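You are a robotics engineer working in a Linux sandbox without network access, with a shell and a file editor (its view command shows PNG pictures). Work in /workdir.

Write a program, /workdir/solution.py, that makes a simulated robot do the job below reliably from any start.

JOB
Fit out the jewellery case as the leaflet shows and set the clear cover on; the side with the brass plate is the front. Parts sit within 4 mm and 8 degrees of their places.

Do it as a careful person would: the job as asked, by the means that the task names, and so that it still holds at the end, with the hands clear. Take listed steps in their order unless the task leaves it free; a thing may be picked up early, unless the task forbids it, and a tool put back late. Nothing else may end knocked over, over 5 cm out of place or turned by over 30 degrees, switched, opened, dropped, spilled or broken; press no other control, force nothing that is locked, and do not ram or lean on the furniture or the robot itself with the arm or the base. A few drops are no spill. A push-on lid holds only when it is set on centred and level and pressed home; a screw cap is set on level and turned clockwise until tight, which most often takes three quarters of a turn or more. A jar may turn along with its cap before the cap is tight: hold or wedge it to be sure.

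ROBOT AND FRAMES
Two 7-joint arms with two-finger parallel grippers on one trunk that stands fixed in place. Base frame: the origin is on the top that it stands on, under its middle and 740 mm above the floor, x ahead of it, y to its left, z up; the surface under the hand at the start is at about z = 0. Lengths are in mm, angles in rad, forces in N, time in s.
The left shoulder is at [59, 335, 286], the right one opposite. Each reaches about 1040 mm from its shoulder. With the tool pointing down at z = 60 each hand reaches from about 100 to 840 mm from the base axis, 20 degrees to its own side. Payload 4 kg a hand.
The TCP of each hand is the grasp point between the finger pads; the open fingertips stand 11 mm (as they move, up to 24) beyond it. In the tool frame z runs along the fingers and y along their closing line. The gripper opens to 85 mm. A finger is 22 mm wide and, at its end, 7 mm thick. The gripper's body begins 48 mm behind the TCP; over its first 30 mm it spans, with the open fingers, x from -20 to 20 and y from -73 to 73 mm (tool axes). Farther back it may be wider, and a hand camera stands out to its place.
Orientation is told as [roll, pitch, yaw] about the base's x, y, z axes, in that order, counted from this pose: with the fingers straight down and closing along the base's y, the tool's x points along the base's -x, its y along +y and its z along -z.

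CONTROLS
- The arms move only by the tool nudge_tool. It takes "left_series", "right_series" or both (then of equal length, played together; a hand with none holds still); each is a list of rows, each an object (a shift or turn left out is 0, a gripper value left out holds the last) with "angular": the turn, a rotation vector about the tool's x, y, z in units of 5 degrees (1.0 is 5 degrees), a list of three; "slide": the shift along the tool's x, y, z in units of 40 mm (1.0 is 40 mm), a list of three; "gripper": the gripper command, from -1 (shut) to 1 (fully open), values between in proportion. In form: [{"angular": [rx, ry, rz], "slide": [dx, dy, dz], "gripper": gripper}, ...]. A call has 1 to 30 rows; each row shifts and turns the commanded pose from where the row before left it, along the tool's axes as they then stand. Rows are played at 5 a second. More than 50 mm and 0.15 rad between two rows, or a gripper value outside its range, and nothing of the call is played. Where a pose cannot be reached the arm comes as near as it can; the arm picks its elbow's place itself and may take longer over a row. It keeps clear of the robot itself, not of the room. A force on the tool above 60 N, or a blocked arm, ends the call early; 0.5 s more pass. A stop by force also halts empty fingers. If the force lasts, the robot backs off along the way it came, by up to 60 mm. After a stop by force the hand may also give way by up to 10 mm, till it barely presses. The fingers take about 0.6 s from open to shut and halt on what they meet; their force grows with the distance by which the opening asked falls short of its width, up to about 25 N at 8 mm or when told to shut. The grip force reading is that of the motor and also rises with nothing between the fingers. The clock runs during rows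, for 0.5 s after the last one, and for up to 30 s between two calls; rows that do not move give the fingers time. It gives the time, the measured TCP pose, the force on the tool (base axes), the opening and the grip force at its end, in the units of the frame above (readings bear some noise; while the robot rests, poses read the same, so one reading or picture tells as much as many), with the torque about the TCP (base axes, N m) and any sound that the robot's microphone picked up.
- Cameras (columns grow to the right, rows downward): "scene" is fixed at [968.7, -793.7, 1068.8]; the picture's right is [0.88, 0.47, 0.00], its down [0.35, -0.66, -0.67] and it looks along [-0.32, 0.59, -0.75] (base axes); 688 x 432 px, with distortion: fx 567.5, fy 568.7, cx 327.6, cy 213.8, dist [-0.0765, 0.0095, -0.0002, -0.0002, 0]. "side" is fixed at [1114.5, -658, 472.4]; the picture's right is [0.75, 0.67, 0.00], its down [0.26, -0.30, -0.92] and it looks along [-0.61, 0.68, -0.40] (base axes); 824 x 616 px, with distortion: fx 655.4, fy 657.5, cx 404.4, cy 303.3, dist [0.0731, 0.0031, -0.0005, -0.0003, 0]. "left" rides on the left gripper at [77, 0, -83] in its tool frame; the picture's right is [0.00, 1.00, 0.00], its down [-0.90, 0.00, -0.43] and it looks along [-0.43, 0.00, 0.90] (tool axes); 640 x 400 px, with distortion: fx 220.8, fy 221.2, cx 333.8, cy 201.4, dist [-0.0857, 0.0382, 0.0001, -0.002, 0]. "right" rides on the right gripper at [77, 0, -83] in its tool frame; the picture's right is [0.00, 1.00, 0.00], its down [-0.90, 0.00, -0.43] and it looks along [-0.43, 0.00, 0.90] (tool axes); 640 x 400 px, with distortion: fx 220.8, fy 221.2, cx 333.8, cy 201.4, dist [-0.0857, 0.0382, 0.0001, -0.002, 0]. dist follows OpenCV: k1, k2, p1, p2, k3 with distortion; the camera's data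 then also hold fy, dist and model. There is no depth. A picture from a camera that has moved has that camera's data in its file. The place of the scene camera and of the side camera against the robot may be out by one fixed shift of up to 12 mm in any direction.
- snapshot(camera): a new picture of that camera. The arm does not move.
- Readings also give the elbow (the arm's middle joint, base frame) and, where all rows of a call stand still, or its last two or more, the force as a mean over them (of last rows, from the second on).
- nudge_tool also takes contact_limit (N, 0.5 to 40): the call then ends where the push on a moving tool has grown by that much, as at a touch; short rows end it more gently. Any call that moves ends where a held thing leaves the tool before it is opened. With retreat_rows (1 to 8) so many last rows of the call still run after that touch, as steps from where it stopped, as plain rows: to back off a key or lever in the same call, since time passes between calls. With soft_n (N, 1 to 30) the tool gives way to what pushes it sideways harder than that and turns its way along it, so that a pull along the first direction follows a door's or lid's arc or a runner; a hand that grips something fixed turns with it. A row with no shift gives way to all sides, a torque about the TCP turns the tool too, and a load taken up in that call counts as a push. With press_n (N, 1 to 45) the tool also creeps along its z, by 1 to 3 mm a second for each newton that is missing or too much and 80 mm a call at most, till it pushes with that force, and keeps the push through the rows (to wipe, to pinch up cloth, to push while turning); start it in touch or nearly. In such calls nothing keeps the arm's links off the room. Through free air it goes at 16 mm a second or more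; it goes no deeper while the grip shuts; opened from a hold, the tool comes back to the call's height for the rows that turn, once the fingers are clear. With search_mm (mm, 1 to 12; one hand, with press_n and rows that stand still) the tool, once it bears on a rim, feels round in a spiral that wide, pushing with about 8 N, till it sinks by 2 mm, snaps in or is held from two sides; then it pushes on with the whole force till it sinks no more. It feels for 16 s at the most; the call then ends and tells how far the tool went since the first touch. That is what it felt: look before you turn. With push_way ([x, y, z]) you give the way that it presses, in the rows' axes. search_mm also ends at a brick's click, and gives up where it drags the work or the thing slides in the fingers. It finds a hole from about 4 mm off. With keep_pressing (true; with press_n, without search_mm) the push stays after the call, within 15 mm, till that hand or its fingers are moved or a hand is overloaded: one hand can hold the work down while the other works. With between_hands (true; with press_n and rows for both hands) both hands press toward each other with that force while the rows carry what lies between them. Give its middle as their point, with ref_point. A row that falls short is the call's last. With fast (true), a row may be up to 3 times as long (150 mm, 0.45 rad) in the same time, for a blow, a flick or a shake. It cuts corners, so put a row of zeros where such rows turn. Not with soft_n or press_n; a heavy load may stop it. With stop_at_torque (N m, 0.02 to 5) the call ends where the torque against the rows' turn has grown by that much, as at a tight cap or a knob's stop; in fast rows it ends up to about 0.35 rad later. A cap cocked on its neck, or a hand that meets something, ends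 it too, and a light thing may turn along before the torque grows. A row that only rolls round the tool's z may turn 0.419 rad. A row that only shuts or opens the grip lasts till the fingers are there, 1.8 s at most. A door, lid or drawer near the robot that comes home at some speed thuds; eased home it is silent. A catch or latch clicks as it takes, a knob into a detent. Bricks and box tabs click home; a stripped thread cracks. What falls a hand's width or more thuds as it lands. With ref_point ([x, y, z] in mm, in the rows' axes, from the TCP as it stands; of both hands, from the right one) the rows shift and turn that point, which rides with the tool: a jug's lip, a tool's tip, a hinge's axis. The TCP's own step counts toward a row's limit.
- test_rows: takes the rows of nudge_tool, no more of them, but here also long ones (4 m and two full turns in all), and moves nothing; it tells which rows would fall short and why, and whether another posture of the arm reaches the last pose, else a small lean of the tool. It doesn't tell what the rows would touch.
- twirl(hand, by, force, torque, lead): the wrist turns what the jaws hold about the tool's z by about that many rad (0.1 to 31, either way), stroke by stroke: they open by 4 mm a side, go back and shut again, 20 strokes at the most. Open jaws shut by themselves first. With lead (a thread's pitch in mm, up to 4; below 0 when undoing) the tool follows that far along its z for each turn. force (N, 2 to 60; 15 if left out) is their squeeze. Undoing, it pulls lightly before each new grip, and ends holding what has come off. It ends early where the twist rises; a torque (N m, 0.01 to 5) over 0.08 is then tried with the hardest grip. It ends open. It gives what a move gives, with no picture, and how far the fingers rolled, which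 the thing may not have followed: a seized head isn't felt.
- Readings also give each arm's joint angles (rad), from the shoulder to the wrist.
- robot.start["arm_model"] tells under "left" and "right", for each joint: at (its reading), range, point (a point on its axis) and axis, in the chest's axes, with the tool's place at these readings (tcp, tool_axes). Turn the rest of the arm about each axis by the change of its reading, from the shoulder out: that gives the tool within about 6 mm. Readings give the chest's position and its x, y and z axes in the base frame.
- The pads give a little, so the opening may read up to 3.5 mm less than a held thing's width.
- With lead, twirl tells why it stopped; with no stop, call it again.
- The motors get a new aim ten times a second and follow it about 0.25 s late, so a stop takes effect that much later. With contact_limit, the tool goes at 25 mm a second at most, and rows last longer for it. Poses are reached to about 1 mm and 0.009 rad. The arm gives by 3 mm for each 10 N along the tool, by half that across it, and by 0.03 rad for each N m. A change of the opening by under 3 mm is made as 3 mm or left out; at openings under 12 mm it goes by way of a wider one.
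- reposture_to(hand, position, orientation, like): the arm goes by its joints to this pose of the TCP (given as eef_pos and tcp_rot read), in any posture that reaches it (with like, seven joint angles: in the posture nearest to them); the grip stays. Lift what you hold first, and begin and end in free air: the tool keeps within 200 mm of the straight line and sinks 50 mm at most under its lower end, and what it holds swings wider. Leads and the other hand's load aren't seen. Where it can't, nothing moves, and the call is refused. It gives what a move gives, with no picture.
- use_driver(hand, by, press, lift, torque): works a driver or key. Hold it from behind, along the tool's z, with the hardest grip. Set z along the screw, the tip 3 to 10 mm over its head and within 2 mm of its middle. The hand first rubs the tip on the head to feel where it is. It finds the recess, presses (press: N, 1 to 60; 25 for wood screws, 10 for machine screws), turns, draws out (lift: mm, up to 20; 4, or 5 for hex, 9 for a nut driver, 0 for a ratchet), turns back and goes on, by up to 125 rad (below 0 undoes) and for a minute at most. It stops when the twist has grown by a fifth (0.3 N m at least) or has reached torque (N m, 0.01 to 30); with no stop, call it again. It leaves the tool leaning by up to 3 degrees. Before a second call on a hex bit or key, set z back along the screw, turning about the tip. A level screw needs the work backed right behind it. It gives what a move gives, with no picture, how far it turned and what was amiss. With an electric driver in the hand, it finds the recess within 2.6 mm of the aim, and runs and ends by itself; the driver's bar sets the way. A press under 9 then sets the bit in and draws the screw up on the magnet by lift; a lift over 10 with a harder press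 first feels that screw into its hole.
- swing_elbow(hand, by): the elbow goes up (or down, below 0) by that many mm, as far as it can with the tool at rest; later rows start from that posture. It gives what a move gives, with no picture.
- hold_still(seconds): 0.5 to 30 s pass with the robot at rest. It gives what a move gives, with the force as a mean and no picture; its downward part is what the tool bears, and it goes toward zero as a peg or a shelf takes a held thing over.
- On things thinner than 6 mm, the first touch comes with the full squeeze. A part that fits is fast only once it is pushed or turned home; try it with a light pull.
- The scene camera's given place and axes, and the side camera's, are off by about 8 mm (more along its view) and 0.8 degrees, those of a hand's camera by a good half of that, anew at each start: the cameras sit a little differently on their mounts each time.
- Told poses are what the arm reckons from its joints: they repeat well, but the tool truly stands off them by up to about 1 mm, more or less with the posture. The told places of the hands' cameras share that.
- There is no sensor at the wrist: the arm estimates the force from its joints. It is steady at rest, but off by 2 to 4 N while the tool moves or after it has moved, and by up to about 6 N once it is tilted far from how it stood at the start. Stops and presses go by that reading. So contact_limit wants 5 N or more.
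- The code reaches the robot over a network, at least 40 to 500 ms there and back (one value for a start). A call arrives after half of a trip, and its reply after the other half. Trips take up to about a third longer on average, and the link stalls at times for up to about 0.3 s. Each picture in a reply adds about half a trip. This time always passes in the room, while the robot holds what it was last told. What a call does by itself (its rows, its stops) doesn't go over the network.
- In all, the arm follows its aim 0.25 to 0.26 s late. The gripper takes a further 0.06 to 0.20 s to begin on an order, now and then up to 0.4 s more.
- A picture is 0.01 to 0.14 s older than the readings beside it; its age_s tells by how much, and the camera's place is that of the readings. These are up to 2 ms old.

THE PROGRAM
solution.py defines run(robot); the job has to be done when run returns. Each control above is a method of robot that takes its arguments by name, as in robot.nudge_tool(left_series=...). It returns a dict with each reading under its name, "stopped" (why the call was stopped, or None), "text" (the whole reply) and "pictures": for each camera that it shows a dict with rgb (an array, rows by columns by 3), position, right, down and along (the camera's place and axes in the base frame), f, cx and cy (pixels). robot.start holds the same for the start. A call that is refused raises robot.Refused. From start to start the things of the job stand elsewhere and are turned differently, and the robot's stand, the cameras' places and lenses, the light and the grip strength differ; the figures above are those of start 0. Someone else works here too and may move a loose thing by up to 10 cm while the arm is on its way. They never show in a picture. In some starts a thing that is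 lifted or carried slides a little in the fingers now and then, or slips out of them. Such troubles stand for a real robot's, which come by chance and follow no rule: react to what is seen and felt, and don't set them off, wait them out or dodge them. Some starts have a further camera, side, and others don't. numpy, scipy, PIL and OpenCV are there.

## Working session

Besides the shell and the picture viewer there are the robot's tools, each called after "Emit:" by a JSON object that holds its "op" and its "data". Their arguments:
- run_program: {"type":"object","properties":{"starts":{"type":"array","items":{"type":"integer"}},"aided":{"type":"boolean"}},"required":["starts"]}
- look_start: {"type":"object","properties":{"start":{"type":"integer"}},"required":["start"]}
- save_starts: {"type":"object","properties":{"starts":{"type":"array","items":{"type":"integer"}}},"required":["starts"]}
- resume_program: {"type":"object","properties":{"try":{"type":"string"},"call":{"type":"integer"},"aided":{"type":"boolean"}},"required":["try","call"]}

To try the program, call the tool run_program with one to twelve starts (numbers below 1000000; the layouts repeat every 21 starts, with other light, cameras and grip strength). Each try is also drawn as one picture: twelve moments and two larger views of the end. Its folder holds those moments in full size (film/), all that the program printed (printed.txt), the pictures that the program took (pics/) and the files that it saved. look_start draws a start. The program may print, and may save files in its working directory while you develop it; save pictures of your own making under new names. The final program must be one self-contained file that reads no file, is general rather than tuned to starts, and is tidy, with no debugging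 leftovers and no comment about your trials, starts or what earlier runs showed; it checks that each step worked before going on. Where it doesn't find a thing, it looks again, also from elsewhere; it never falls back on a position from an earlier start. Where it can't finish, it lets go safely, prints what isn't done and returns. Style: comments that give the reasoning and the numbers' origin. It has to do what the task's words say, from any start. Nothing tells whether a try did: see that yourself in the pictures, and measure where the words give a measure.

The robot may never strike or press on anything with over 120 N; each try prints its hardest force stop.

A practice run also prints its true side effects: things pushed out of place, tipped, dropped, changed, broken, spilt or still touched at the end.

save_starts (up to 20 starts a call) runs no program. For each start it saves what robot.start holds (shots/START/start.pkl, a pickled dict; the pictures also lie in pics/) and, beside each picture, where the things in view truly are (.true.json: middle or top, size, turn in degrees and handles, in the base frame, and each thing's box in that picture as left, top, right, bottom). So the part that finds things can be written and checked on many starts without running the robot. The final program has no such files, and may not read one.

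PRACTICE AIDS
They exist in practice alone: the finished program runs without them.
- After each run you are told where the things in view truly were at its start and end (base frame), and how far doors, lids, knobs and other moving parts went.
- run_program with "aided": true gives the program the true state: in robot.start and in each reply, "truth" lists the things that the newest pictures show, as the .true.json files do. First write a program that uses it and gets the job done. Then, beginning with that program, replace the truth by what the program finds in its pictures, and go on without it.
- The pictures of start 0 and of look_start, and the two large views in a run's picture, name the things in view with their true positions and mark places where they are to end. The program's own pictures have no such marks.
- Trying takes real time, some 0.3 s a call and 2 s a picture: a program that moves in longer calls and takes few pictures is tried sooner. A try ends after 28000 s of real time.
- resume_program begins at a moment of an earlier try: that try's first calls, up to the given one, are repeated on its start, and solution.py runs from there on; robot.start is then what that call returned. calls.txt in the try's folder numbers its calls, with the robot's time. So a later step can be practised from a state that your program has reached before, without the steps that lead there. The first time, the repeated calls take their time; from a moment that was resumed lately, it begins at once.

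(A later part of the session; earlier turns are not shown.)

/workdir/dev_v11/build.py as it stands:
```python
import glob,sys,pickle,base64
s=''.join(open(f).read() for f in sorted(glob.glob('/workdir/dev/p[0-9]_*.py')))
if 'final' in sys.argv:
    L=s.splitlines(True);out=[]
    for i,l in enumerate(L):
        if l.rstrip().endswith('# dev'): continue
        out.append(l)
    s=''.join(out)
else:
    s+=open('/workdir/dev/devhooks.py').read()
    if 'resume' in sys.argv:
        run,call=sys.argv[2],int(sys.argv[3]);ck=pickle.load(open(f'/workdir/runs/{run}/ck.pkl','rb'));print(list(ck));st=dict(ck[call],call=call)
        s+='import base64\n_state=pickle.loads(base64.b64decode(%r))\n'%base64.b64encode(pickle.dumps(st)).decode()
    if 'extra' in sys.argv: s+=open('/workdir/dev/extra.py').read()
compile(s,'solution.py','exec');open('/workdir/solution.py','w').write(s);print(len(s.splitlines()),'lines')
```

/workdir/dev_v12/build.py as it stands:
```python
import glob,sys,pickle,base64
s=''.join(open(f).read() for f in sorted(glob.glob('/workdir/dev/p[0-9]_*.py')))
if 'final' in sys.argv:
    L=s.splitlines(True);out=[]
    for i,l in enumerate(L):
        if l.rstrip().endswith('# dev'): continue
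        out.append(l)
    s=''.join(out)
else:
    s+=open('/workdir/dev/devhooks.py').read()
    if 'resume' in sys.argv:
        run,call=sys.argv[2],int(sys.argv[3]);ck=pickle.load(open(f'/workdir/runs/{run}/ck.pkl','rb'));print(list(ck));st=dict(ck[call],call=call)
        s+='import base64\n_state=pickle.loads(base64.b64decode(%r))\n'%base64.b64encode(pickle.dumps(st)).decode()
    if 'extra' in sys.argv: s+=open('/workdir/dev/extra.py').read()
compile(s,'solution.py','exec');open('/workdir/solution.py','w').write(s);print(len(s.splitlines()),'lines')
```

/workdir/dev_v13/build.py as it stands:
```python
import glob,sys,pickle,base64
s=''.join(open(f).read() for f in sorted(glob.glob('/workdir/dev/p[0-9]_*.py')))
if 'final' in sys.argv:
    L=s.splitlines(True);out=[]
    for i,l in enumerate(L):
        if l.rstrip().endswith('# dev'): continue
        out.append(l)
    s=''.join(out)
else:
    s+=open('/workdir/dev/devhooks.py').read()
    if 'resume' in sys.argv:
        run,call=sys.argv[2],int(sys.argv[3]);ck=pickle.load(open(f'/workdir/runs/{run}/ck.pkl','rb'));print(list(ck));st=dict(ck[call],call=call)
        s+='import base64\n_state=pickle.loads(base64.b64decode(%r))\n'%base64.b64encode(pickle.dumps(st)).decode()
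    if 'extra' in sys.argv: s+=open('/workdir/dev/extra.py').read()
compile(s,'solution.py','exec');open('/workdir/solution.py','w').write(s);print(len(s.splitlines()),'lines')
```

Emit:
{"op": "resume_program", "data": {"try": "038_start229", "call": 386, "aided": true}}

```text
start 229: the program ran to its end; ended at 914 s after 143 calls; force stops 0; side effects: none; picture: runs/040_start229/film.png
truly, at the start (base frame, mm): jewellery case middle [496.0, -9.0, 19.0], turned 85.0 degrees; long divider middle [445.0, 265.0, 18.0], turned 90.0 degrees; short divider middle [595.0, 180.0, 18.0], turned 180.0 degrees; short divider middle [595.0, 230.0, 18.0], turned 180.0 degrees; short divider middle [595.0, 280.0, 18.0], turned 180.0 degrees; ring roll middle [642.0, -394.0, 25.0], turned -167.0 degrees; ring roll middle [665.0, -302.0, 25.0], turned 98.0 degrees; ring roll middle [688.0, -237.0, 25.0], turned -53.0 degrees; ring roll middle [660.0, -148.0, 23.0], turned 46.0 degrees; watch pillow middle [650.0, 350.0, 25.0], turned 90.0 degrees; watch pillow middle [550.0, 350.0, 25.0], turned 90.0 degrees; ring cone middle [595.0, -285.0, 30.0], turned 180.0 degrees; case cover middle [482.0, -285.0, 47.0], turned 90.0 degrees; divider rack middle [550.0, 265.0, 8.0], turned 90.0 degrees; cover board middle [550.0, -285.0, 3.0], turned 90.0 degrees; case leaflet middle [272.0, -45.0, 133.0], turned 87.0 degrees
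truly, at the end (base frame, mm): jewellery case middle [496.0, -9.0, 19.0], turned 85.0 degrees; long divider middle [496.0, -9.0, 24.0], turned -95.0 degrees; short divider middle [501.0, 41.0, 24.0], turned 175.0 degrees; short divider middle [492.0, -60.0, 24.0], turned 175.0 degrees; short divider middle [496.0, -10.0, 24.0], turned 175.0 degrees; ring roll middle [642.0, -394.0, 25.0], turned -167.0 degrees; ring roll middle [665.0, -302.0, 25.0], turned 98.0 degrees; ring roll middle [688.0, -237.0, 25.0], turned -53.0 degrees; ring roll middle [660.0, -148.0, 23.0], turned 46.0 degrees; watch pillow middle [647.0, 351.0, 24.0], turned 90.0 degrees; watch pillow middle [501.0, 326.0, 24.0], turned 88.0 degrees; ring cone middle [595.0, -285.0, 30.0], turned 180.0 degrees; case cover middle [482.0, -285.0, 47.0], turned 90.0 degrees; purple t-shirt middle [375.0, -544.0, 40.0], its own corners (two of the hem, then the upper outer ends) [[379.0, -464.0, 6.0], [398.0, -539.0, 5.0], [277.0, -560.0, 5.0], [448.0, -484.0, 7.0]], the middle of its top edge [323.0, -634.0, 5.0], 17% lying open; blue jeans middle [369.0, 514.0, 40.0], its own corners (two of the hem, then the upper outer ends) [[500.0, 538.0, 45.0], [394.0, 614.0, 29.0], [290.0, 614.0, 6.0], [343.0, 516.0, 10.0]], the middle of its top edge [285.0, 529.0, 5.0], 22% lying open; returns basket middle [365.0, -535.0, 43.0], turned 180.0 degrees
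The case is fitted out and covered.
```

```bash
cd /workdir; grep -v "try short\|pic s" runs/040_start229/log.txt | tail -40; python3 dev/build.py final; python3 dev/lint.py; cp solution.py dev_v13/final_v13.py; wc -l solution.py
```

```text
45 236s calibrated right 0.85 <3.4 0.3 -0.8|-0.5 -0.2 -0.3> <496.7 -9.9 -0.0|-0.0 -0.2 84.9> ERR(1 -1 -0|-0 tilt 0/0)
63 267s calibrated left 0.85 <1.0 1.1 -6.3|-0.3 -0.0 -0.2> <496.2 -8.8 -0.1|-0.1 -0.1 84.9> ERR(0 0 -0|-0 tilt 0/0)
63 267s gold [0.95 0.43] back 374.00
63 268s boards [<548.7 266.1 -0.0|0.0 -0.0 -0.0> <550.9 -285.5 -0.0|-0.0 -0.0 -0.0>] baskets [<368.0 -534.6 0.0|0.0 -0.0 -0.1> <367.2 515.6 -0.0|0.0 -0.0 -0.0>]
63 270s found short divider <591.8 196.4 18.0|0.0 -0.0 179.8> ERR(2 1 -0|-0 tilt 0/180)
63 270s ==== 3 short divider
63 270s   plan 10.16 
72 286s inspect short divider <591.1 195.6 18.0|-0.0 0.0 179.6> 0.89 was <591.8 196.4 18.0|0.0 -0.0 179.8> ERR(1 1 0|-0 tilt 0/180)
77 298s STOP stopped in row 12 (left hand): the force on the tool changed by as much as was asked <603.8 195.3 30.1|-179.9 0.0 -0.2> 15.50 [-0.1  0.6  0.2] [397.  324.8 538.1]
77 298s   scoop left -13.00 4.00 16.00 short by -0.40 [-0.1  0.6  0.2]
78 300s gripped short divider 4.00 26.4 <603.9 195.2 30.0|-179.9 0.0 -0.2> [ 0.9  0.6 -0.8]
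79 303s   hand over left <504.0 80.0 179.1|180.0 30.0 75.0> <482.6 0.7 211.1|-179.6 60.0 -104.8>
89 332s   passing [0.85] <-0.0 -0.3 0.0|-0.1 0.0 -0.2> ERR(0 -0 -1|-0 tilt 150/150)
93 346s gripped short divider 4.00 26.1 <482.2 1.5 213.1|-179.7 59.9 -105.1> [1.6 1.5 2.2]
96 352s   in hand 0.84 moved <-0.0 -0.0 0.1|0.0 -0.0 0.0> ERR(1 -0 -1|-0 tilt 150/150)
96 353s   hand over right <504.0 80.0 258.9|180.0 -30.0 90.0> <504.0 128.1 223.5|-180.0 59.9 90.0>
111 393s   passing [0.97] <0.0 -0.9 0.0|-0.0 -0.0 0.1> ERR(0 1 1|-0 tilt 60/60)
115 403s gripped short divider 4.00 26.3 <502.7 128.2 224.7|-180.0 59.5 90.1> [2.  0.1 1.7]
118 409s   in hand 0.88 moved <0.6 0.4 -0.0|-0.0 0.0 -0.0> ERR(0 1 1|0 tilt 60/60)
125 428s   case 0.86 <-0.3 0.1 0.0|0.1 0.1 0.0> ERR(0 -0 -0|-0 tilt 0/0)
125 428s   refit <0.1 -1.1 1.4|0.0 0.0 0.0> <20.3 -0.6 23.4|180.0 0.3 -180.0>
125 428s   miss <0.1 -1.2 12.8|-0.2 0.1 0.2> ERR(1 -0 1|0 tilt 0/0)
127 431s   case 0.83 <-0.0 -0.1 0.1|-0.0 -0.0 0.0> ERR(0 -0 0|-0 tilt 0/0)
127 431s   refit <-0.3 -0.5 1.2|0.0 0.0 0.0> <20.6 -0.1 23.6|180.0 0.3 -180.0>
127 431s   miss <0.1 -0.0 0.0|-0.2 0.1 0.2> ERR(1 -0 1|0 tilt 0/0)
128 441s STOP stopped in row 30 (left hand): the force on the tool changed by as much as was asked <480.9 42.9 48.6|179.8 -0.3 -5.1> 4.00 [-1.6  0.8  0.7] [338.1 216.  580. ]
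128 441s   inserted, short by 0.81 0.00 [0.00 0.00 0] [-1.6  0.8  0.7] 4.00
141 459s   case 0.82 <0.0 -0.2 0.1|0.1 -0.1 -0.1> ERR(0 -0 0|-0 tilt 0/0)
141 459s   check 0.94 0.99 <-0.2 0.3 -0.0|-0.0 -0.0 0.0> ERR(0 0 0|-0 tilt 0/0)
143 468s end
1825 lines
unused def run
go unused local {'attempt'}
hand_over unused local {'attempt'}
line_up unused local {'attempt'}
withdraw unused local {'attempt'}
unused global _
135 13
1825 solution.py
```

Emit:
{"op": "run_program", "data": {"starts": [235,236,237,238,239,240,241,243,244,245,246,247], "aided": false}}

```text
start 235: the program ran to its end; ended at 669 s after 516 calls; force stops 0; side effects: none; picture: runs/041_start235/film.png
truly, at the start (base frame, mm): jewellery case middle [474.0, -10.0, 19.0], turned -87.0 degrees; long divider middle [345.0, 265.0, 18.0], turned 90.0 degrees; short divider middle [495.0, 180.0, 18.0], turned 180.0 degrees; short divider middle [495.0, 230.0, 18.0], turned 180.0 degrees; short divider middle [495.0, 280.0, 18.0], turned 180.0 degrees; ring roll middle [589.0, -401.0, 25.0], turned 63.0 degrees; ring roll middle [606.0, -317.0, 24.0], turned 131.0 degrees; ring roll middle [560.0, -254.0, 25.0], turned 90.0 degrees; ring roll middle [586.0, -181.0, 25.0], turned -32.0 degrees; watch pillow middle [552.0, 331.0, 25.0], turned 138.0 degrees; watch pillow middle [450.0, 350.0, 25.0], turned 90.0 degrees; ring cone middle [495.0, -285.0, 30.0], turned -180.0 degrees; case cover middle [382.0, -285.0, 47.0], turned 90.0 degrees; cover board middle [450.0, -285.0, 3.0], turned 90.0 degrees; divider rack middle [450.0, 265.0, 8.0], turned 90.0 degrees; case leaflet middle [169.0, 0.0, 133.0], turned 89.0 degrees
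truly, at the end (base frame, mm): jewellery case middle [473.0, -2.0, 19.0], turned -86.0 degrees; long divider middle [473.0, -2.0, 24.0], turned 94.0 degrees; short divider middle [470.0, 49.0, 24.0], turned -176.0 degrees; short divider middle [477.0, -53.0, 24.0], turned -176.0 degrees; short divider middle [473.0, -2.0, 24.0], turned -176.0 degrees; ring roll middle [452.0, 23.0, 31.0], turned 94.0 degrees; ring roll middle [460.0, -80.0, 31.0], turned 94.0 degrees; ring roll middle [422.0, 20.0, 31.0], turned 94.0 degrees; ring roll middle [429.0, -81.0, 31.0], turned -87.0 degrees; watch pillow middle [501.0, 76.0, 31.0], turned 94.0 degrees; watch pillow middle [508.0, -27.0, 31.0], turned 94.0 degrees; ring cone middle [435.0, 71.0, 36.0], turned -86.0 degrees; case cover middle [474.0, -3.0, 53.0], turned 94.0 degrees; purple t-shirt middle [275.0, -544.0, 40.0], its own corners (two of the hem, then the upper outer ends) [[279.0, -464.0, 6.0], [298.0, -539.0, 5.0], [177.0, -560.0, 5.0], [348.0, -483.0, 7.0]], the middle of its top edge [223.0, -634.0, 5.0], 17% lying open; blue jeans middle [269.0, 515.0, 40.0], its own corners (two of the hem, then the upper outer ends) [[400.0, 538.0, 45.0], [294.0, 614.0, 29.0], [190.0, 614.0, 6.0], [243.0, 516.0, 10.0]], the middle of its top edge [185.0, 529.0, 5.0], 22% lying open; returns basket middle [265.0, -535.0, 43.0], turned 180.0 degrees
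truly, parts that move: pink card box right back ear turns from 90 (shut) to 0 (open) degrees: 0 at the start, 0 to 0 on the way, 0 at the end; pink card box right side turns from 90 (shut) to 0 (open) degrees: 0 at the start, 0 to 0 on the way, 0 at the end; pink card box right front ear turns from 90 (shut) to 0 (open) degrees: -0 at the start, -0 to -0 on the way, -0 at the end
The case is fitted out and covered.

start 236: the program ran to its end; ended at 818 s after 562 calls; force stops 0; side effects: none; picture: runs/041_start236/film.png
truly, at the start (base frame, mm): jewellery case middle [556.0, 192.0, 19.0], turned 96.0 degrees; long divider middle [445.0, 465.0, 18.0], turned 90.0 degrees; short divider middle [595.0, 380.0, 18.0], turned -180.0 degrees; short divider middle [595.0, 430.0, 18.0], turned -180.0 degrees; short divider middle [595.0, 480.0, 18.0], turned -180.0 degrees; ring roll middle [634.0, -195.0, 25.0], turned 126.0 degrees; ring roll middle [708.0, -200.0, 23.0], turned 37.0 degrees; ring roll middle [668.0, -31.0, 25.0], turned -175.0 degrees; ring roll middle [596.0, -22.0, 25.0], turned 4.0 degrees; watch pillow middle [677.0, 553.0, 25.0], turned -46.0 degrees; watch pillow middle [529.0, 554.0, 25.0], turned -43.0 degrees; ring cone middle [595.0, -85.0, 30.0], turned 180.0 degrees; case cover middle [482.0, -85.0, 47.0], turned 90.0 degrees; cover board middle [550.0, -85.0, 3.0], turned 90.0 degrees; case leaflet middle [280.0, 228.0, 133.0], turned 91.0 degrees; divider rack middle [550.0, 465.0, 8.0], turned 90.0 degrees
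truly, at the end (base frame, mm): jewellery case middle [557.0, 184.0, 19.0], turned 96.0 degrees; long divider middle [557.0, 184.0, 24.0], turned -84.0 degrees; short divider middle [551.0, 235.0, 24.0], turned -174.0 degrees; short divider middle [557.0, 184.0, 24.0], turned -174.0 degrees; short divider middle [563.0, 134.0, 24.0], turned -174.0 degrees; ring roll middle [578.0, 161.0, 31.0], turned 97.0 degrees; ring roll middle [567.0, 262.0, 31.0], turned 96.0 degrees; ring roll middle [609.0, 165.0, 31.0], turned -83.0 degrees; ring roll middle [597.0, 266.0, 31.0], turned 96.0 degrees; watch pillow middle [532.0, 104.0, 31.0], turned -84.0 degrees; watch pillow middle [519.0, 207.0, 31.0], turned -83.0 degrees; ring cone middle [599.0, 112.0, 36.0], turned -84.0 degrees; case cover middle [557.0, 183.0, 53.0], turned 96.0 degrees; blue jeans middle [369.0, 715.0, 40.0], its own corners (two of the hem, then the upper outer ends) [[500.0, 738.0, 45.0], [394.0, 814.0, 29.0], [290.0, 814.0, 6.0], [343.0, 716.0, 10.0]], the middle of its top edge [285.0, 729.0, 5.0], 22% lying open; purple t-shirt middle [375.0, -344.0, 40.0], its own corners (two of the hem, then the upper outer ends) [[379.0, -264.0, 6.0], [398.0, -339.0, 5.0], [277.0, -360.0, 5.0], [448.0, -283.0, 7.0]], the middle of its top edge [323.0, -434.0, 5.0], 17% lying open; orders basket middle [365.0, 715.0, 43.0], turned -180.0 degrees
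The case is fitted out and covered.

start 237: the program ran to its end; ended at 811 s after 528 calls; force stops 0; side effects: none; picture: runs/041_start237/film.png
truly, at the start (base frame, mm): jewellery case middle [510.0, -65.0, 19.0], turned 87.0 degrees; long divider middle [395.0, 215.0, 18.0], turned 90.0 degrees; short divider middle [545.0, 130.0, 18.0], turned 180.0 degrees; short divider middle [545.0, 180.0, 18.0], turned 180.0 degrees; short divider middle [545.0, 230.0, 18.0], turned 180.0 degrees; ring roll middle [562.0, -427.0, 25.0], turned 88.0 degrees; ring roll middle [610.0, -366.0, 25.0], turned 180.0 degrees; ring roll middle [646.0, -197.0, 22.0], turned -94.0 degrees; ring roll middle [539.0, -229.0, 25.0], turned 89.0 degrees; watch pillow middle [660.0, 350.0, 22.0], turned 83.0 degrees; watch pillow middle [575.0, 297.0, 25.0], turned -114.0 degrees; ring cone middle [545.0, -335.0, 30.0], turned 180.0 degrees; case cover middle [432.0, -335.0, 47.0], turned 90.0 degrees; divider rack middle [500.0, 215.0, 8.0], turned 90.0 degrees; cover board middle [500.0, -335.0, 3.0], turned 90.0 degrees; case leaflet middle [220.0, -39.0, 133.0], turned 89.0 degrees
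truly, at the end (base frame, mm): jewellery case middle [512.0, -64.0, 19.0], turned 87.0 degrees; long divider middle [512.0, -64.0, 24.0], turned 87.0 degrees; short divider middle [515.0, -13.0, 24.0], turned 177.0 degrees; short divider middle [512.0, -64.0, 24.0], turned 177.0 degrees; short divider middle [510.0, -115.0, 24.0], turned 177.0 degrees; ring roll middle [560.0, -92.0, 31.0], turned 88.0 degrees; ring roll middle [565.0, 11.0, 31.0], turned -93.0 degrees; ring roll middle [534.0, 11.0, 31.0], turned -92.0 degrees; ring roll middle [529.0, -90.0, 31.0], turned 87.0 degrees; watch pillow middle [480.0, -38.0, 31.0], turned 87.0 degrees; watch pillow middle [476.0, -139.0, 31.0], turned -92.0 degrees; ring cone middle [542.0, -141.0, 36.0], turned -93.0 degrees; case cover middle [513.0, -63.0, 53.0], turned 87.0 degrees; purple t-shirt middle [325.0, -594.0, 40.0], its own corners (two of the hem, then the upper outer ends) [[329.0, -514.0, 6.0], [348.0, -589.0, 5.0], [226.0, -610.0, 5.0], [398.0, -534.0, 7.0]], the middle of its top edge [273.0, -684.0, 5.0], 17% lying open; blue jeans middle [319.0, 464.0, 40.0], its own corners (two of the hem, then the upper outer ends) [[450.0, 488.0, 45.0], [344.0, 564.0, 29.0], [240.0, 564.0, 6.0], [293.0, 466.0, 10.0]], the middle of its top edge [235.0, 479.0, 5.0], 22% lying open; returns basket middle [315.0, -585.0, 43.0], turned 180.0 degrees
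The case is fitted out and covered.

start 238: the program ran to its end; ended at 904 s after 680 calls; force stops 0; side effects: none; picture: runs/041_start238/film.png
truly, at the start (base frame, mm): jewellery case middle [583.0, 185.0, 19.0], turned -89.0 degrees; long divider middle [445.0, 465.0, 18.0], turned 90.0 degrees; short divider middle [595.0, 380.0, 18.0], turned 180.0 degrees; short divider middle [595.0, 430.0, 18.0], turned 180.0 degrees; short divider middle [595.0, 480.0, 18.0], turned 180.0 degrees; ring roll middle [606.0, -180.0, 25.0], turned 6.0 degrees; ring roll middle [743.0, -189.0, 15.0], turned -99.0 degrees; ring roll middle [593.0, 8.0, 25.0], turned 87.0 degrees; ring roll middle [675.0, -35.0, 25.0], turned 106.0 degrees; watch pillow middle [683.0, 562.0, 25.0], turned 100.0 degrees; watch pillow middle [550.0, 550.0, 25.0], turned 90.0 degrees; ring cone middle [595.0, -85.0, 30.0], turned 180.0 degrees; case cover middle [482.0, -85.0, 47.0], turned 90.0 degrees; cover board middle [550.0, -85.0, 3.0], turned 90.0 degrees; case leaflet middle [286.0, 221.0, 133.0], turned 90.0 degrees; divider rack middle [550.0, 465.0, 8.0], turned 90.0 degrees
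truly, at the end (base frame, mm): jewellery case middle [583.0, 191.0, 19.0], turned -89.0 degrees; long divider middle [583.0, 192.0, 24.0], turned -89.0 degrees; short divider middle [585.0, 140.0, 24.0], turned -179.0 degrees; short divider middle [583.0, 192.0, 24.0], turned -179.0 degrees; short divider middle [582.0, 242.0, 24.0], turned -179.0 degrees; ring roll middle [536.0, 114.0, 31.0], turned -89.0 degrees; ring roll middle [568.0, 114.0, 31.0], turned -88.0 degrees; ring roll middle [533.0, 216.0, 31.0], turned 91.0 degrees; ring roll middle [564.0, 217.0, 31.0], turned 91.0 degrees; watch pillow middle [618.0, 165.0, 31.0], turned 91.0 degrees; watch pillow middle [615.0, 268.0, 31.0], turned 91.0 degrees; ring cone middle [548.0, 266.0, 36.0], turned -88.0 degrees; case cover middle [583.0, 191.0, 53.0], turned 91.0 degrees; blue jeans middle [369.0, 714.0, 40.0], its own corners (two of the hem, then the upper outer ends) [[500.0, 738.0, 45.0], [394.0, 814.0, 29.0], [290.0, 814.0, 6.0], [343.0, 716.0, 10.0]], the middle of its top edge [285.0, 729.0, 5.0], 22% lying open; purple t-shirt middle [375.0, -344.0, 40.0], its own corners (two of the hem, then the upper outer ends) [[379.0, -264.0, 6.0], [398.0, -339.0, 5.0], [277.0, -360.0, 5.0], [448.0, -284.0, 7.0]], the middle of its top edge [323.0, -434.0, 5.0], 17% lying open; orders basket middle [365.0, 715.0, 43.0], turned 180.0 degrees
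the fingers did not close on the ring roll
The case is fitted out and covered.

start 239: the program ran to its end; ended at 814 s after 574 calls; force stops 0; side effects: none; picture: runs/041_start239/film.png
truly, at the start (base frame, mm): jewellery case middle [529.0, -6.0, 19.0], turned 99.0 degrees; long divider middle [445.0, 265.0, 18.0], turned 90.0 degrees; short divider middle [595.0, 180.0, 18.0], turned -180.0 degrees; short divider middle [595.0, 230.0, 18.0], turned -180.0 degrees; short divider middle [595.0, 280.0, 18.0], turned -180.0 degrees; ring roll middle [623.0, -379.0, 25.0], turned 61.0 degrees; ring roll middle [683.0, -324.0, 25.0], turned 106.0 degrees; ring roll middle [658.0, -244.0, 25.0], turned 90.0 degrees; ring roll middle [657.0, -182.0, 25.0], turned -180.0 degrees; watch pillow middle [707.0, 337.0, 24.0], turned -70.0 degrees; watch pillow middle [561.0, 367.0, 25.0], turned 105.0 degrees; ring cone middle [593.0, -276.0, 30.0], turned -180.0 degrees; case cover middle [480.0, -276.0, 47.0], turned 90.0 degrees; divider rack middle [550.0, 265.0, 8.0], turned 90.0 degrees; case leaflet middle [283.0, 24.0, 133.0], turned 89.0 degrees; cover board middle [548.0, -276.0, 3.0], turned 90.0 degrees
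truly, at the end (base frame, mm): jewellery case middle [529.0, -13.0, 19.0], turned 100.0 degrees; long divider middle [529.0, -13.0, 24.0], turned -80.0 degrees; short divider middle [520.0, 38.0, 24.0], turned -170.0 degrees; short divider middle [537.0, -63.0, 24.0], turned -170.0 degrees; short divider middle [529.0, -13.0, 24.0], turned -170.0 degrees; ring roll middle [551.0, -35.0, 31.0], turned 100.0 degrees; ring roll middle [565.0, 71.0, 31.0], turned 100.0 degrees; ring roll middle [582.0, -29.0, 31.0], turned 99.0 degrees; ring roll middle [533.0, 66.0, 31.0], turned 100.0 degrees; watch pillow middle [492.0, 6.0, 31.0], turned -80.0 degrees; watch pillow middle [508.0, -95.0, 31.0], turned 100.0 degrees; ring cone middle [574.0, -83.0, 36.0], turned -80.0 degrees; case cover middle [528.0, -13.0, 53.0], turned 100.0 degrees; purple t-shirt middle [375.0, -544.0, 40.0], its own corners (two of the hem, then the upper outer ends) [[379.0, -464.0, 6.0], [398.0, -539.0, 5.0], [277.0, -560.0, 5.0], [448.0, -483.0, 7.0]], the middle of its top edge [323.0, -634.0, 5.0], 17% lying open; blue jeans middle [369.0, 515.0, 40.0], its own corners (two of the hem, then the upper outer ends) [[500.0, 538.0, 45.0], [394.0, 614.0, 29.0], [290.0, 614.0, 6.0], [343.0, 516.0, 10.0]], the middle of its top edge [285.0, 529.0, 5.0], 22% lying open; returns basket middle [365.0, -535.0, 43.0], turned 180.0 degrees
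The case is fitted out and covered.

start 240: the program ran to its end; ended at 870 s after 537 calls; force stops 0; side effects: none; picture: runs/041_start240/film.png
truly, at the start (base frame, mm): jewellery case middle [560.0, 208.0, 19.0], turned 178.0 degrees; long divider middle [445.0, 465.0, 18.0], turned 90.0 degrees; short divider middle [595.0, 380.0, 18.0], turned -180.0 degrees; short divider middle [595.0, 430.0, 18.0], turned -180.0 degrees; short divider middle [595.0, 480.0, 18.0], turned -180.0 degrees; ring roll middle [652.0, -183.0, 25.0], turned -163.0 degrees; ring roll middle [660.0, -116.0, 25.0], turned 180.0 degrees; ring roll middle [695.0, 18.0, 25.0], turned -178.0 degrees; ring roll middle [603.0, 26.0, 25.0], turned -36.0 degrees; watch pillow middle [642.0, 570.0, 25.0], turned 142.0 degrees; watch pillow middle [520.0, 547.0, 25.0], turned -107.0 degrees; ring cone middle [595.0, -85.0, 30.0], turned 180.0 degrees; case cover middle [482.0, -85.0, 47.0], turned 90.0 degrees; divider rack middle [550.0, 465.0, 8.0], turned 90.0 degrees; case leaflet middle [273.0, 216.0, 133.0], turned 93.0 degrees; purple t-shirt middle [375.0, -344.0, 40.0], its own corners (two of the hem, then the upper outer ends) [[379.0, -264.0, 6.0], [398.0, -339.0, 5.0], [277.0, -360.0, 5.0], [448.0, -283.0, 7.0]], the middle of its top edge [323.0, -434.0, 5.0], 17% lying open
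truly, at the end (base frame, mm): jewellery case middle [570.0, 207.0, 19.0], turned 179.0 degrees; long divider middle [570.0, 207.0, 24.0], turned -1.0 degrees; short divider middle [518.0, 207.0, 24.0], turned 89.0 degrees; short divider middle [570.0, 207.0, 24.0], turned 89.0 degrees; short divider middle [620.0, 207.0, 24.0], turned 89.0 degrees; ring roll middle [493.0, 226.0, 31.0], turned 0.0 degrees; ring roll middle [494.0, 257.0, 31.0], turned 180.0 degrees; ring roll middle [595.0, 224.0, 31.0], turned 180.0 degrees; ring roll middle [595.0, 257.0, 31.0], turned 179.0 degrees; watch pillow middle [543.0, 174.0, 31.0], turned 0.0 degrees; watch pillow middle [647.0, 173.0, 31.0], turned 179.0 degrees; ring cone middle [647.0, 239.0, 36.0], turned 180.0 degrees; case cover middle [570.0, 208.0, 53.0], turned 179.0 degrees; blue jeans middle [369.0, 715.0, 40.0], its own corners (two of the hem, then the upper outer ends) [[500.0, 738.0, 45.0], [394.0, 814.0, 29.0], [290.0, 814.0, 6.0], [343.0, 716.0, 10.0]], the middle of its top edge [285.0, 729.0, 5.0], 22% lying open; purple t-shirt middle [375.0, -344.0, 40.0], its own corners (two of the hem, then the upper outer ends) [[379.0, -264.0, 6.0], [398.0, -339.0, 5.0], [277.0, -360.0, 5.0], [448.0, -283.0, 7.0]], the middle of its top edge [323.0, -434.0, 5.0], 17% lying open; orders basket middle [365.0, 715.0, 43.0], turned -180.0 degrees
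The case is fitted out and covered.

start 241: the program ran to its end; ended at 699 s after 528 calls; force stops 0; side effects: none; picture: runs/041_start241/film.png
truly, at the start (base frame, mm): jewellery case middle [606.0, 155.0, 19.0], turned 173.0 degrees; long divider middle [445.0, 465.0, 18.0], turned 90.0 degrees; short divider middle [595.0, 380.0, 18.0], turned 180.0 degrees; short divider middle [595.0, 430.0, 18.0], turned 180.0 degrees; short divider middle [595.0, 480.0, 18.0], turned 180.0 degrees; ring roll middle [660.0, -178.0, 25.0], turned 90.0 degrees; ring roll middle [660.0, -116.0, 25.0], turned 180.0 degrees; ring roll middle [660.0, -54.0, 25.0], turned 90.0 degrees; ring roll middle [660.0, 8.0, 25.0], turned 180.0 degrees; watch pillow middle [707.0, 587.0, 24.0], turned 129.0 degrees; watch pillow middle [550.0, 550.0, 25.0], turned 90.0 degrees; ring cone middle [595.0, -85.0, 30.0], turned 180.0 degrees; case cover middle [482.0, -85.0, 47.0], turned 90.0 degrees; case leaflet middle [269.0, 258.0, 133.0], turned 86.0 degrees; divider rack middle [550.0, 465.0, 8.0], turned 90.0 degrees; cover board middle [550.0, -85.0, 3.0], turned 90.0 degrees
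truly, at the end (base frame, mm): jewellery case middle [614.0, 153.0, 19.0], turned 173.0 degrees; long divider middle [614.0, 153.0, 24.0], turned -7.0 degrees; short divider middle [564.0, 158.0, 24.0], turned 83.0 degrees; short divider middle [615.0, 152.0, 24.0], turned 83.0 degrees; short divider middle [665.0, 147.0, 24.0], turned 83.0 degrees; ring roll middle [544.0, 211.0, 31.0], turned 174.0 degrees; ring roll middle [541.0, 179.0, 31.0], turned 174.0 degrees; ring roll middle [642.0, 167.0, 31.0], turned -7.0 degrees; ring roll middle [645.0, 199.0, 31.0], turned 173.0 degrees; watch pillow middle [586.0, 123.0, 31.0], turned -7.0 degrees; watch pillow middle [686.0, 110.0, 31.0], turned -6.0 degrees; ring cone middle [695.0, 177.0, 36.0], turned 173.0 degrees; case cover middle [616.0, 154.0, 53.0], turned 173.0 degrees; blue jeans middle [369.0, 714.0, 40.0], its own corners (two of the hem, then the upper outer ends) [[500.0, 738.0, 45.0], [394.0, 814.0, 29.0], [290.0, 814.0, 6.0], [343.0, 716.0, 10.0]], the middle of its top edge [285.0, 729.0, 5.0], 22% lying open; purple t-shirt middle [375.0, -344.0, 40.0], its own corners (two of the hem, then the upper outer ends) [[379.0, -264.0, 6.0], [398.0, -339.0, 5.0], [277.0, -360.0, 5.0], [448.0, -284.0, 7.0]], the middle of its top edge [323.0, -434.0, 5.0], 17% lying open; orders basket middle [365.0, 715.0, 43.0], turned 180.0 degrees
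The case is fitted out and covered.

start 243: the program ran to its end; ended at 935 s after 642 calls; force stops 0; side effects: none; picture: runs/041_start243/film.png
truly, at the start (base frame, mm): jewellery case middle [533.0, 205.0, 19.0], turned 13.0 degrees; long divider middle [443.0, 456.0, 18.0], turned 90.0 degrees; short divider middle [593.0, 371.0, 18.0], turned 180.0 degrees; short divider middle [593.0, 421.0, 18.0], turned 180.0 degrees; short divider middle [593.0, 471.0, 18.0], turned 180.0 degrees; ring roll middle [660.0, -178.0, 25.0], turned 90.0 degrees; ring roll middle [660.0, -116.0, 25.0], turned 180.0 degrees; ring roll middle [599.0, 15.0, 25.0], turned 132.0 degrees; ring roll middle [742.0, 13.0, 15.0], turned -90.0 degrees; watch pillow middle [693.0, 548.0, 25.0], turned -156.0 degrees; watch pillow middle [561.0, 553.0, 25.0], turned -124.0 degrees; ring cone middle [595.0, -85.0, 30.0], turned 180.0 degrees; case cover middle [482.0, -85.0, 47.0], turned 90.0 degrees; divider rack middle [548.0, 456.0, 8.0], turned 90.0 degrees; purple t-shirt middle [375.0, -344.0, 40.0], its own corners (two of the hem, then the upper outer ends) [[379.0, -264.0, 6.0], [398.0, -339.0, 5.0], [277.0, -360.0, 5.0], [448.0, -284.0, 7.0]], the middle of its top edge [323.0, -434.0, 5.0], 17% lying open; blue jeans middle [369.0, 714.0, 40.0], its own corners (two of the hem, then the upper outer ends) [[500.0, 738.0, 45.0], [394.0, 814.0, 29.0], [290.0, 814.0, 6.0], [343.0, 716.0, 10.0]], the middle of its top edge [285.0, 729.0, 5.0], 22% lying open
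truly, at the end (base frame, mm): jewellery case middle [533.0, 205.0, 19.0], turned 13.0 degrees; long divider middle [533.0, 205.0, 24.0], turned 14.0 degrees; short divider middle [533.0, 205.0, 24.0], turned 104.0 degrees; short divider middle [484.0, 193.0, 24.0], turned 103.0 degrees; short divider middle [582.0, 217.0, 24.0], turned 104.0 degrees; ring roll middle [512.0, 181.0, 31.0], turned -167.0 degrees; ring roll middle [618.0, 175.0, 31.0], turned -167.0 degrees; ring roll middle [520.0, 151.0, 31.0], turned 13.0 degrees; ring roll middle [611.0, 204.0, 31.0], turned -167.0 degrees; watch pillow middle [549.0, 243.0, 31.0], turned -166.0 degrees; watch pillow middle [452.0, 220.0, 31.0], turned -167.0 degrees; ring cone middle [466.0, 155.0, 36.0], turned -167.0 degrees; case cover middle [533.0, 206.0, 53.0], turned -166.0 degrees; blue jeans middle [369.0, 714.0, 40.0], its own corners (two of the hem, then the upper outer ends) [[500.0, 738.0, 45.0], [394.0, 814.0, 29.0], [290.0, 814.0, 6.0], [343.0, 716.0, 10.0]], the middle of its top edge [285.0, 729.0, 5.0], 22% lying open; purple t-shirt middle [375.0, -344.0, 40.0], its own corners (two of the hem, then the upper outer ends) [[379.0, -264.0, 6.0], [398.0, -339.0, 5.0], [277.0, -360.0, 5.0], [448.0, -284.0, 7.0]], the middle of its top edge [323.0, -434.0, 5.0], 17% lying open; orders basket middle [365.0, 715.0, 43.0], turned 180.0 degrees
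the ring roll is not where it was
The case is fitted out and covered.

start 244: the program ran to its end; ended at 1777 s after 1185 calls; force stops 0; side effects: none; picture: runs/041_start244/film.png
truly, at the start (base frame, mm): jewellery case middle [543.0, 196.0, 19.0], turned 87.0 degrees; long divider middle [445.0, 465.0, 18.0], turned 90.0 degrees; short divider middle [595.0, 380.0, 18.0], turned 180.0 degrees; short divider middle [595.0, 430.0, 18.0], turned 180.0 degrees; short divider middle [595.0, 480.0, 18.0], turned 180.0 degrees; ring roll middle [698.0, -126.0, 25.0], turned 108.0 degrees; ring roll middle [607.0, -204.0, 25.0], turned 108.0 degrees; ring roll middle [660.0, -54.0, 25.0], turned 90.0 degrees; ring roll middle [620.0, 18.0, 25.0], turned 50.0 degrees; watch pillow middle [655.0, 569.0, 25.0], turned -79.0 degrees; watch pillow middle [571.0, 533.0, 25.0], turned 47.0 degrees; ring cone middle [601.0, -130.0, 30.0], turned 11.0 degrees; case cover middle [482.0, -85.0, 47.0], turned 90.0 degrees; case leaflet middle [272.0, 231.0, 133.0], turned 94.0 degrees; cover board middle [550.0, -85.0, 3.0], turned 90.0 degrees; divider rack middle [550.0, 465.0, 8.0], turned 90.0 degrees
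truly, at the end (base frame, mm): jewellery case middle [545.0, 196.0, 19.0], turned 87.0 degrees; long divider middle [545.0, 196.0, 24.0], turned -93.0 degrees; short divider middle [545.0, 196.0, 24.0], turned 177.0 degrees; short divider middle [548.0, 247.0, 24.0], turned 177.0 degrees; short divider middle [542.0, 145.0, 24.0], turned 177.0 degrees; ring roll middle [568.0, 271.0, 31.0], turned -94.0 degrees; ring roll middle [599.0, 270.0, 31.0], turned 87.0 degrees; ring roll middle [561.0, 169.0, 31.0], turned 86.0 degrees; ring roll middle [593.0, 167.0, 31.0], turned -93.0 degrees; watch pillow middle [513.0, 222.0, 31.0], turned -92.0 degrees; watch pillow middle [507.0, 122.0, 31.0], turned 87.0 degrees; ring cone middle [575.0, 118.0, 36.0], turned 87.0 degrees; case cover middle [545.0, 195.0, 53.0], turned 87.0 degrees; blue jeans middle [369.0, 714.0, 40.0], its own corners (two of the hem, then the upper outer ends) [[500.0, 738.0, 45.0], [394.0, 814.0, 29.0], [290.0, 814.0, 6.0], [343.0, 716.0, 10.0]], the middle of its top edge [285.0, 729.0, 5.0], 22% lying open; purple t-shirt middle [375.0, -344.0, 40.0], its own corners (two of the hem, then the upper outer ends) [[379.0, -264.0, 6.0], [398.0, -339.0, 5.0], [277.0, -360.0, 5.0], [448.0, -284.0, 7.0]], the middle of its top edge [323.0, -434.0, 5.0], 17% lying open; orders basket middle [365.0, 715.0, 43.0], turned 180.0 degrees
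the left arm was stopped in row 2 (left hand): the held thing left the tool
the left arm was stopped in row 5 (left hand): the held thing left the tool
the right arm fell short of its goal
the right arm fell short of its goal
the right arm was stopped in row 8 (right hand): the held thing left the tool
the right arm was stopped in row 9 (right hand): the held thing left the tool
the left arm was stopped in row 7 (left hand): the held thing left the tool
The case is fitted out and covered.

start 245: the program ran to its end; ended at 705 s after 526 calls; force stops 0; side effects: none; picture: runs/041_start245/film.png
truly, at the start (base frame, mm): jewellery case middle [491.0, 3.0, 19.0], turned 94.0 degrees; long divider middle [345.0, 265.0, 18.0], turned 90.0 degrees; short divider middle [495.0, 180.0, 18.0], turned -180.0 degrees; short divider middle [495.0, 230.0, 18.0], turned -180.0 degrees; short divider middle [495.0, 280.0, 18.0], turned -180.0 degrees; ring roll middle [543.0, -375.0, 25.0], turned -90.0 degrees; ring roll middle [560.0, -316.0, 25.0], turned 180.0 degrees; ring roll middle [560.0, -254.0, 25.0], turned 90.0 degrees; ring roll middle [559.0, -155.0, 24.0], turned -127.0 degrees; watch pillow middle [584.0, 346.0, 25.0], turned -58.0 degrees; watch pillow middle [396.0, 334.0, 25.0], turned -137.0 degrees; ring cone middle [495.0, -285.0, 30.0], turned 180.0 degrees; case cover middle [382.0, -285.0, 47.0], turned 90.0 degrees; cover board middle [450.0, -285.0, 3.0], turned 90.0 degrees; divider rack middle [450.0, 265.0, 8.0], turned 90.0 degrees; case leaflet middle [172.0, -5.0, 133.0], turned 91.0 degrees
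truly, at the end (base frame, mm): jewellery case middle [491.0, 4.0, 19.0], turned 94.0 degrees; long divider middle [492.0, 3.0, 24.0], turned 94.0 degrees; short divider middle [488.0, 54.0, 24.0], turned -177.0 degrees; short divider middle [494.0, -47.0, 24.0], turned -177.0 degrees; short divider middle [491.0, 3.0, 24.0], turned -176.0 degrees; ring roll middle [542.0, -18.0, 31.0], turned -86.0 degrees; ring roll middle [536.0, 83.0, 31.0], turned 93.0 degrees; ring roll middle [511.0, -20.0, 31.0], turned 93.0 degrees; ring roll middle [504.0, 81.0, 31.0], turned -86.0 degrees; watch pillow middle [463.0, -74.0, 31.0], turned -86.0 degrees; watch pillow middle [456.0, 27.0, 31.0], turned -89.0 degrees; ring cone middle [531.0, -70.0, 36.0], turned -87.0 degrees; case cover middle [492.0, 3.0, 53.0], turned 93.0 degrees; purple t-shirt middle [275.0, -544.0, 40.0], its own corners (two of the hem, then the upper outer ends) [[279.0, -464.0, 6.0], [298.0, -539.0, 5.0], [177.0, -560.0, 5.0], [348.0, -483.0, 7.0]], the middle of its top edge [223.0, -634.0, 5.0], 17% lying open; blue jeans middle [269.0, 515.0, 40.0], its own corners (two of the hem, then the upper outer ends) [[400.0, 538.0, 45.0], [294.0, 614.0, 29.0], [190.0, 614.0, 6.0], [243.0, 516.0, 10.0]], the middle of its top edge [185.0, 529.0, 5.0], 22% lying open; returns basket middle [265.0, -535.0, 43.0], turned 180.0 degrees
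The case is fitted out and covered.

start 246: the program ran to its end; ended at 705 s after 554 calls; force stops 0; side effects: none; picture: runs/041_start246/film.png
truly, at the start (base frame, mm): jewellery case middle [585.0, 198.0, 19.0], turned 163.0 degrees; long divider middle [445.0, 465.0, 18.0], turned 90.0 degrees; short divider middle [595.0, 380.0, 18.0], turned 180.0 degrees; short divider middle [595.0, 430.0, 18.0], turned 180.0 degrees; short divider middle [595.0, 480.0, 18.0], turned 180.0 degrees; ring roll middle [611.0, -177.0, 25.0], turned -62.0 degrees; ring roll middle [660.0, -116.0, 25.0], turned 180.0 degrees; ring roll middle [660.0, -54.0, 25.0], turned 90.0 degrees; ring roll middle [661.0, 50.0, 23.0], turned -74.0 degrees; watch pillow middle [626.0, 540.0, 25.0], turned -124.0 degrees; watch pillow middle [519.0, 540.0, 25.0], turned 143.0 degrees; ring cone middle [679.0, -197.0, 30.0], turned -22.0 degrees; case cover middle [482.0, -85.0, 47.0], turned 90.0 degrees; cover board middle [550.0, -85.0, 3.0], turned 90.0 degrees; case leaflet middle [275.0, 238.0, 133.0], turned 92.0 degrees; divider rack middle [550.0, 465.0, 8.0], turned 90.0 degrees
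truly, at the end (base frame, mm): jewellery case middle [587.0, 198.0, 19.0], turned 163.0 degrees; long divider middle [587.0, 198.0, 24.0], turned -17.0 degrees; short divider middle [538.0, 213.0, 24.0], turned -107.0 degrees; short divider middle [587.0, 198.0, 24.0], turned -107.0 degrees; short divider middle [636.0, 184.0, 24.0], turned -107.0 degrees; ring roll middle [529.0, 268.0, 31.0], turned -17.0 degrees; ring roll middle [520.0, 238.0, 31.0], turned 163.0 degrees; ring roll middle [618.0, 208.0, 31.0], turned 163.0 degrees; ring roll middle [627.0, 238.0, 31.0], turned -17.0 degrees; watch pillow middle [554.0, 173.0, 31.0], turned 163.0 degrees; watch pillow middle [650.0, 145.0, 31.0], turned -17.0 degrees; ring cone middle [670.0, 208.0, 36.0], turned -17.0 degrees; case cover middle [587.0, 198.0, 53.0], turned 163.0 degrees; blue jeans middle [369.0, 714.0, 40.0], its own corners (two of the hem, then the upper outer ends) [[500.0, 738.0, 45.0], [394.0, 814.0, 29.0], [290.0, 814.0, 6.0], [343.0, 716.0, 10.0]], the middle of its top edge [285.0, 729.0, 5.0], 22% lying open; purple t-shirt middle [375.0, -344.0, 40.0], its own corners (two of the hem, then the upper outer ends) [[379.0, -264.0, 6.0], [398.0, -339.0, 5.0], [277.0, -360.0, 5.0], [448.0, -284.0, 7.0]], the middle of its top edge [323.0, -434.0, 5.0], 17% lying open; orders basket middle [365.0, 715.0, 43.0], turned 180.0 degrees
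The case is fitted out and covered.

start 247: the program ran to its end; ended at 844 s after 595 calls; force stops 0; side effects: none; picture: runs/041_start247/film.png
truly, at the start (base frame, mm): jewellery case middle [519.0, -25.0, 19.0], turned -171.0 degrees; long divider middle [445.0, 265.0, 18.0], turned 90.0 degrees; short divider middle [595.0, 180.0, 18.0], turned 180.0 degrees; short divider middle [595.0, 230.0, 18.0], turned 180.0 degrees; short divider middle [595.0, 280.0, 18.0], turned 180.0 degrees; ring roll middle [615.0, -395.0, 25.0], turned -39.0 degrees; ring roll middle [675.0, -298.0, 25.0], turned 99.0 degrees; ring roll middle [697.0, -240.0, 25.0], turned 9.0 degrees; ring roll middle [660.0, -192.0, 25.0], turned 180.0 degrees; watch pillow middle [617.0, 330.0, 25.0], turned -1.0 degrees; watch pillow middle [550.0, 350.0, 25.0], turned 90.0 degrees; ring cone middle [595.0, -285.0, 30.0], turned 180.0 degrees; case cover middle [482.0, -285.0, 47.0], turned 90.0 degrees; case leaflet middle [272.0, -88.0, 133.0], turned 92.0 degrees; cover board middle [550.0, -285.0, 3.0], turned 90.0 degrees; divider rack middle [550.0, 265.0, 8.0], turned 90.0 degrees
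truly, at the end (base frame, mm): jewellery case middle [527.0, -24.0, 19.0], turned -171.0 degrees; long divider middle [527.0, -24.0, 24.0], turned -170.0 degrees; short divider middle [477.0, -32.0, 24.0], turned 100.0 degrees; short divider middle [577.0, -16.0, 24.0], turned 99.0 degrees; short divider middle [527.0, -24.0, 24.0], turned 99.0 degrees; ring roll middle [549.0, -2.0, 31.0], turned 9.0 degrees; ring roll middle [545.0, 29.0, 31.0], turned -170.0 degrees; ring roll middle [449.0, -19.0, 31.0], turned -170.0 degrees; ring roll middle [443.0, 12.0, 31.0], turned -170.0 degrees; watch pillow middle [508.0, -61.0, 31.0], turned -170.0 degrees; watch pillow middle [607.0, -44.0, 31.0], turned 9.0 degrees; ring cone middle [598.0, 22.0, 36.0], turned -170.0 degrees; case cover middle [528.0, -24.0, 53.0], turned -171.0 degrees; purple t-shirt middle [375.0, -544.0, 40.0], its own corners (two of the hem, then the upper outer ends) [[379.0, -464.0, 6.0], [398.0, -539.0, 5.0], [277.0, -560.0, 5.0], [448.0, -484.0, 7.0]], the middle of its top edge [323.0, -634.0, 5.0], 17% lying open; blue jeans middle [369.0, 514.0, 40.0], its own corners (two of the hem, then the upper outer ends) [[500.0, 538.0, 45.0], [394.0, 614.0, 29.0], [290.0, 614.0, 6.0], [343.0, 516.0, 10.0]], the middle of its top edge [285.0, 529.0, 5.0], 22% lying open; returns basket middle [365.0, -535.0, 43.0], turned 180.0 degrees
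The case is fitted out and covered.
```

```bash
cd /workdir; cat dev/verify.py; cat > /tmp/ends041.txt <<'EOF'
235:473 -2 19 -86;473 -2 24 94;470 49 24 -176;477 -53 24 -176;473 -2 24 -176;452 23 31 94;460 -80 31 94;422 20 31 94;429 -81 31 -87;501 76 31 94;508 -27 31 94;435 71 36 -86;474 -3 53 94
236:557 184 19 96;557 184 24 -84;551 235 24 -174;557 184 24 -174;563 134 24 -174;578 161 31 97;567 262 31 96;609 165 31 -83;597 266 31 96;532 104 31 -84;519 207 31 -83;599 112 36 -84;557 183 53 96
237:512 -64 19 87;512 -64 24 87;515 -13 24 177;512 -64 24 177;510 -115 24 177;560 -92 31 88;565 11 31 -93;534 11 31 -92;529 -90 31 87;480 -38 31 87;476 -139 31 -92;542 -141 36 -93;513 -63 53 87
238:583 191 19 -89;583 192 24 -89;585 140 24 -179;583 192 24 -179;582 242 24 -179;536 114 31 -89;568 114 31 -88;533 216 31 91;564 217 31 91;618 165 31 91;615 268 31 91;548 266 36 -88;583 191 53 91
239:529 -13 19 100;529 -13 24 -80;520 38 24 -170;537 -63 24 -170;529 -13 24 -170;551 -35 31 100;565 71 31 100;582 -29 31 99;533 66 31 100;492 6 31 -80;508 -95 31 100;574 -83 36 -80;528 -13 53 100
240:570 207 19 179;570 207 24 -1;518 207 24 89;570 207 24 89;620 207 24 89;493 226 31 0;494 257 31 180;595 224 31 180;595 257 31 179;543 174 31 0;647 173 31 179;647 239 36 180;570 208 53 179
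241:614 153 19 173;614 153 24 -7;564 158 24 83;615 152 24 83;665 147 24 83;544 211 31 174;541 179 31 174;642 167 31 -7;645 199 31 173;586 123 31 -7;686 110 31 -6;695 177 36 173;616 154 53 173
243:533 205 19 13;533 205 24 14;533 205 24 104;484 193 24 103;582 217 24 104;512 181 31 -167;618 175 31 -167;520 151 31 13;611 204 31 -167;549 243 31 -166;452 220 31 -167;466 155 36 -167;533 206 53 -166
244:545 196 19 87;545 196 24 -93;545 196 24 177;548 247 24 177;542 145 24 177;568 271 31 -94;599 270 31 87;561 169 31 86;593 167 31 -93;513 222 31 -92;507 122 31 87;575 118 36 87;545 195 53 87
245:491 4 19 94;492 3 24 94;488 54 24 -177;494 -47 24 -177;491 3 24 -176;542 -18 31 -86;536 83 31 93;511 -20 31 93;504 81 31 -86;463 -74 31 -86;456 27 31 -89;531 -70 36 -87;492 3 53 93
246:587 198 19 163;587 198 24 -17;538 213 24 -107;587 198 24 -107;636 184 24 -107;529 268 31 -17;520 238 31 163;618 208 31 163;627 238 31 -17;554 173 31 163;650 145 31 -17;670 208 36 -17;587 198 53 163
247:527 -24 19 -171;527 -24 24 -170;477 -32 24 100;577 -16 24 99;527 -24 24 99;549 -2 31 9;545 29 31 -170;449 -19 31 -170;443 12 31 -170;508 -61 31 -170;607 -44 31 9;598 22 36 -170;528 -24 53 -171
EOF
python3 dev/verify.py /tmp/ends041.txt
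```

```text
import sys,math,numpy as np
# case; long; 3 short; 4 rolls; 2 pillows; cone; cover   (x y z turn)
E=open(sys.argv[1]).read().strip().splitlines()
seats=dict(L=[(0,0,24,0)],S=[(x,0,24,90) for x in(0,-51,51)],R=[(x,y,31,0) for x in(-25.5,76.5) for y in(-49.5,-18)],P=[(x,33.5,31,0) for x in(-76.5,25.5)],C=[(-76.5,-33.5,36,0)],V=[(0,0,53,0)])
for l in E:
    k,r=l.split(':');v=[[float(a) for a in p.split()] for p in r.split(';')];c=v[0];a=math.radians(c[3]);out=[];used=set()
    for kind,p in zip('LSSSRRRRPPCV',v[1:]):
        dx,dy=p[0]-c[0],p[1]-c[1];x,y=dx*math.cos(a)+dy*math.sin(a),-dx*math.sin(a)+dy*math.cos(a)
        s=min(seats[kind],key=lambda s:math.hypot(x-s[0],y-s[1]));used.add((kind,s))
        out.append((math.dist((x,y,p[2]),s[:3]),abs((p[3]-c[3]-s[3]+90)%180-90),kind))
    print(k,len(used),'seats; worst %.1f mm (%s), %.0f deg'%(max(out)[0],max(out)[2],max(o[1] for o in out)))
235 12 seats; worst 1.9 mm (P), 1 deg
236 12 seats; worst 2.3 mm (P), 1 deg
237 12 seats; worst 1.5 mm (P), 1 deg
238 12 seats; worst 1.7 mm (R), 1 deg
239 12 seats; worst 1.5 mm (P), 1 deg
240 12 seats; worst 1.7 mm (R), 1 deg
241 12 seats; worst 2.2 mm (V), 1 deg
243 12 seats; worst 1.4 mm (P), 1 deg
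244 12 seats; worst 1.2 mm (P), 1 deg
245 12 seats; worst 1.4 mm (V), 3 deg
246 12 seats; worst 1.4 mm (P), 0 deg
247 12 seats; worst 1.4 mm (P), 1 deg
```

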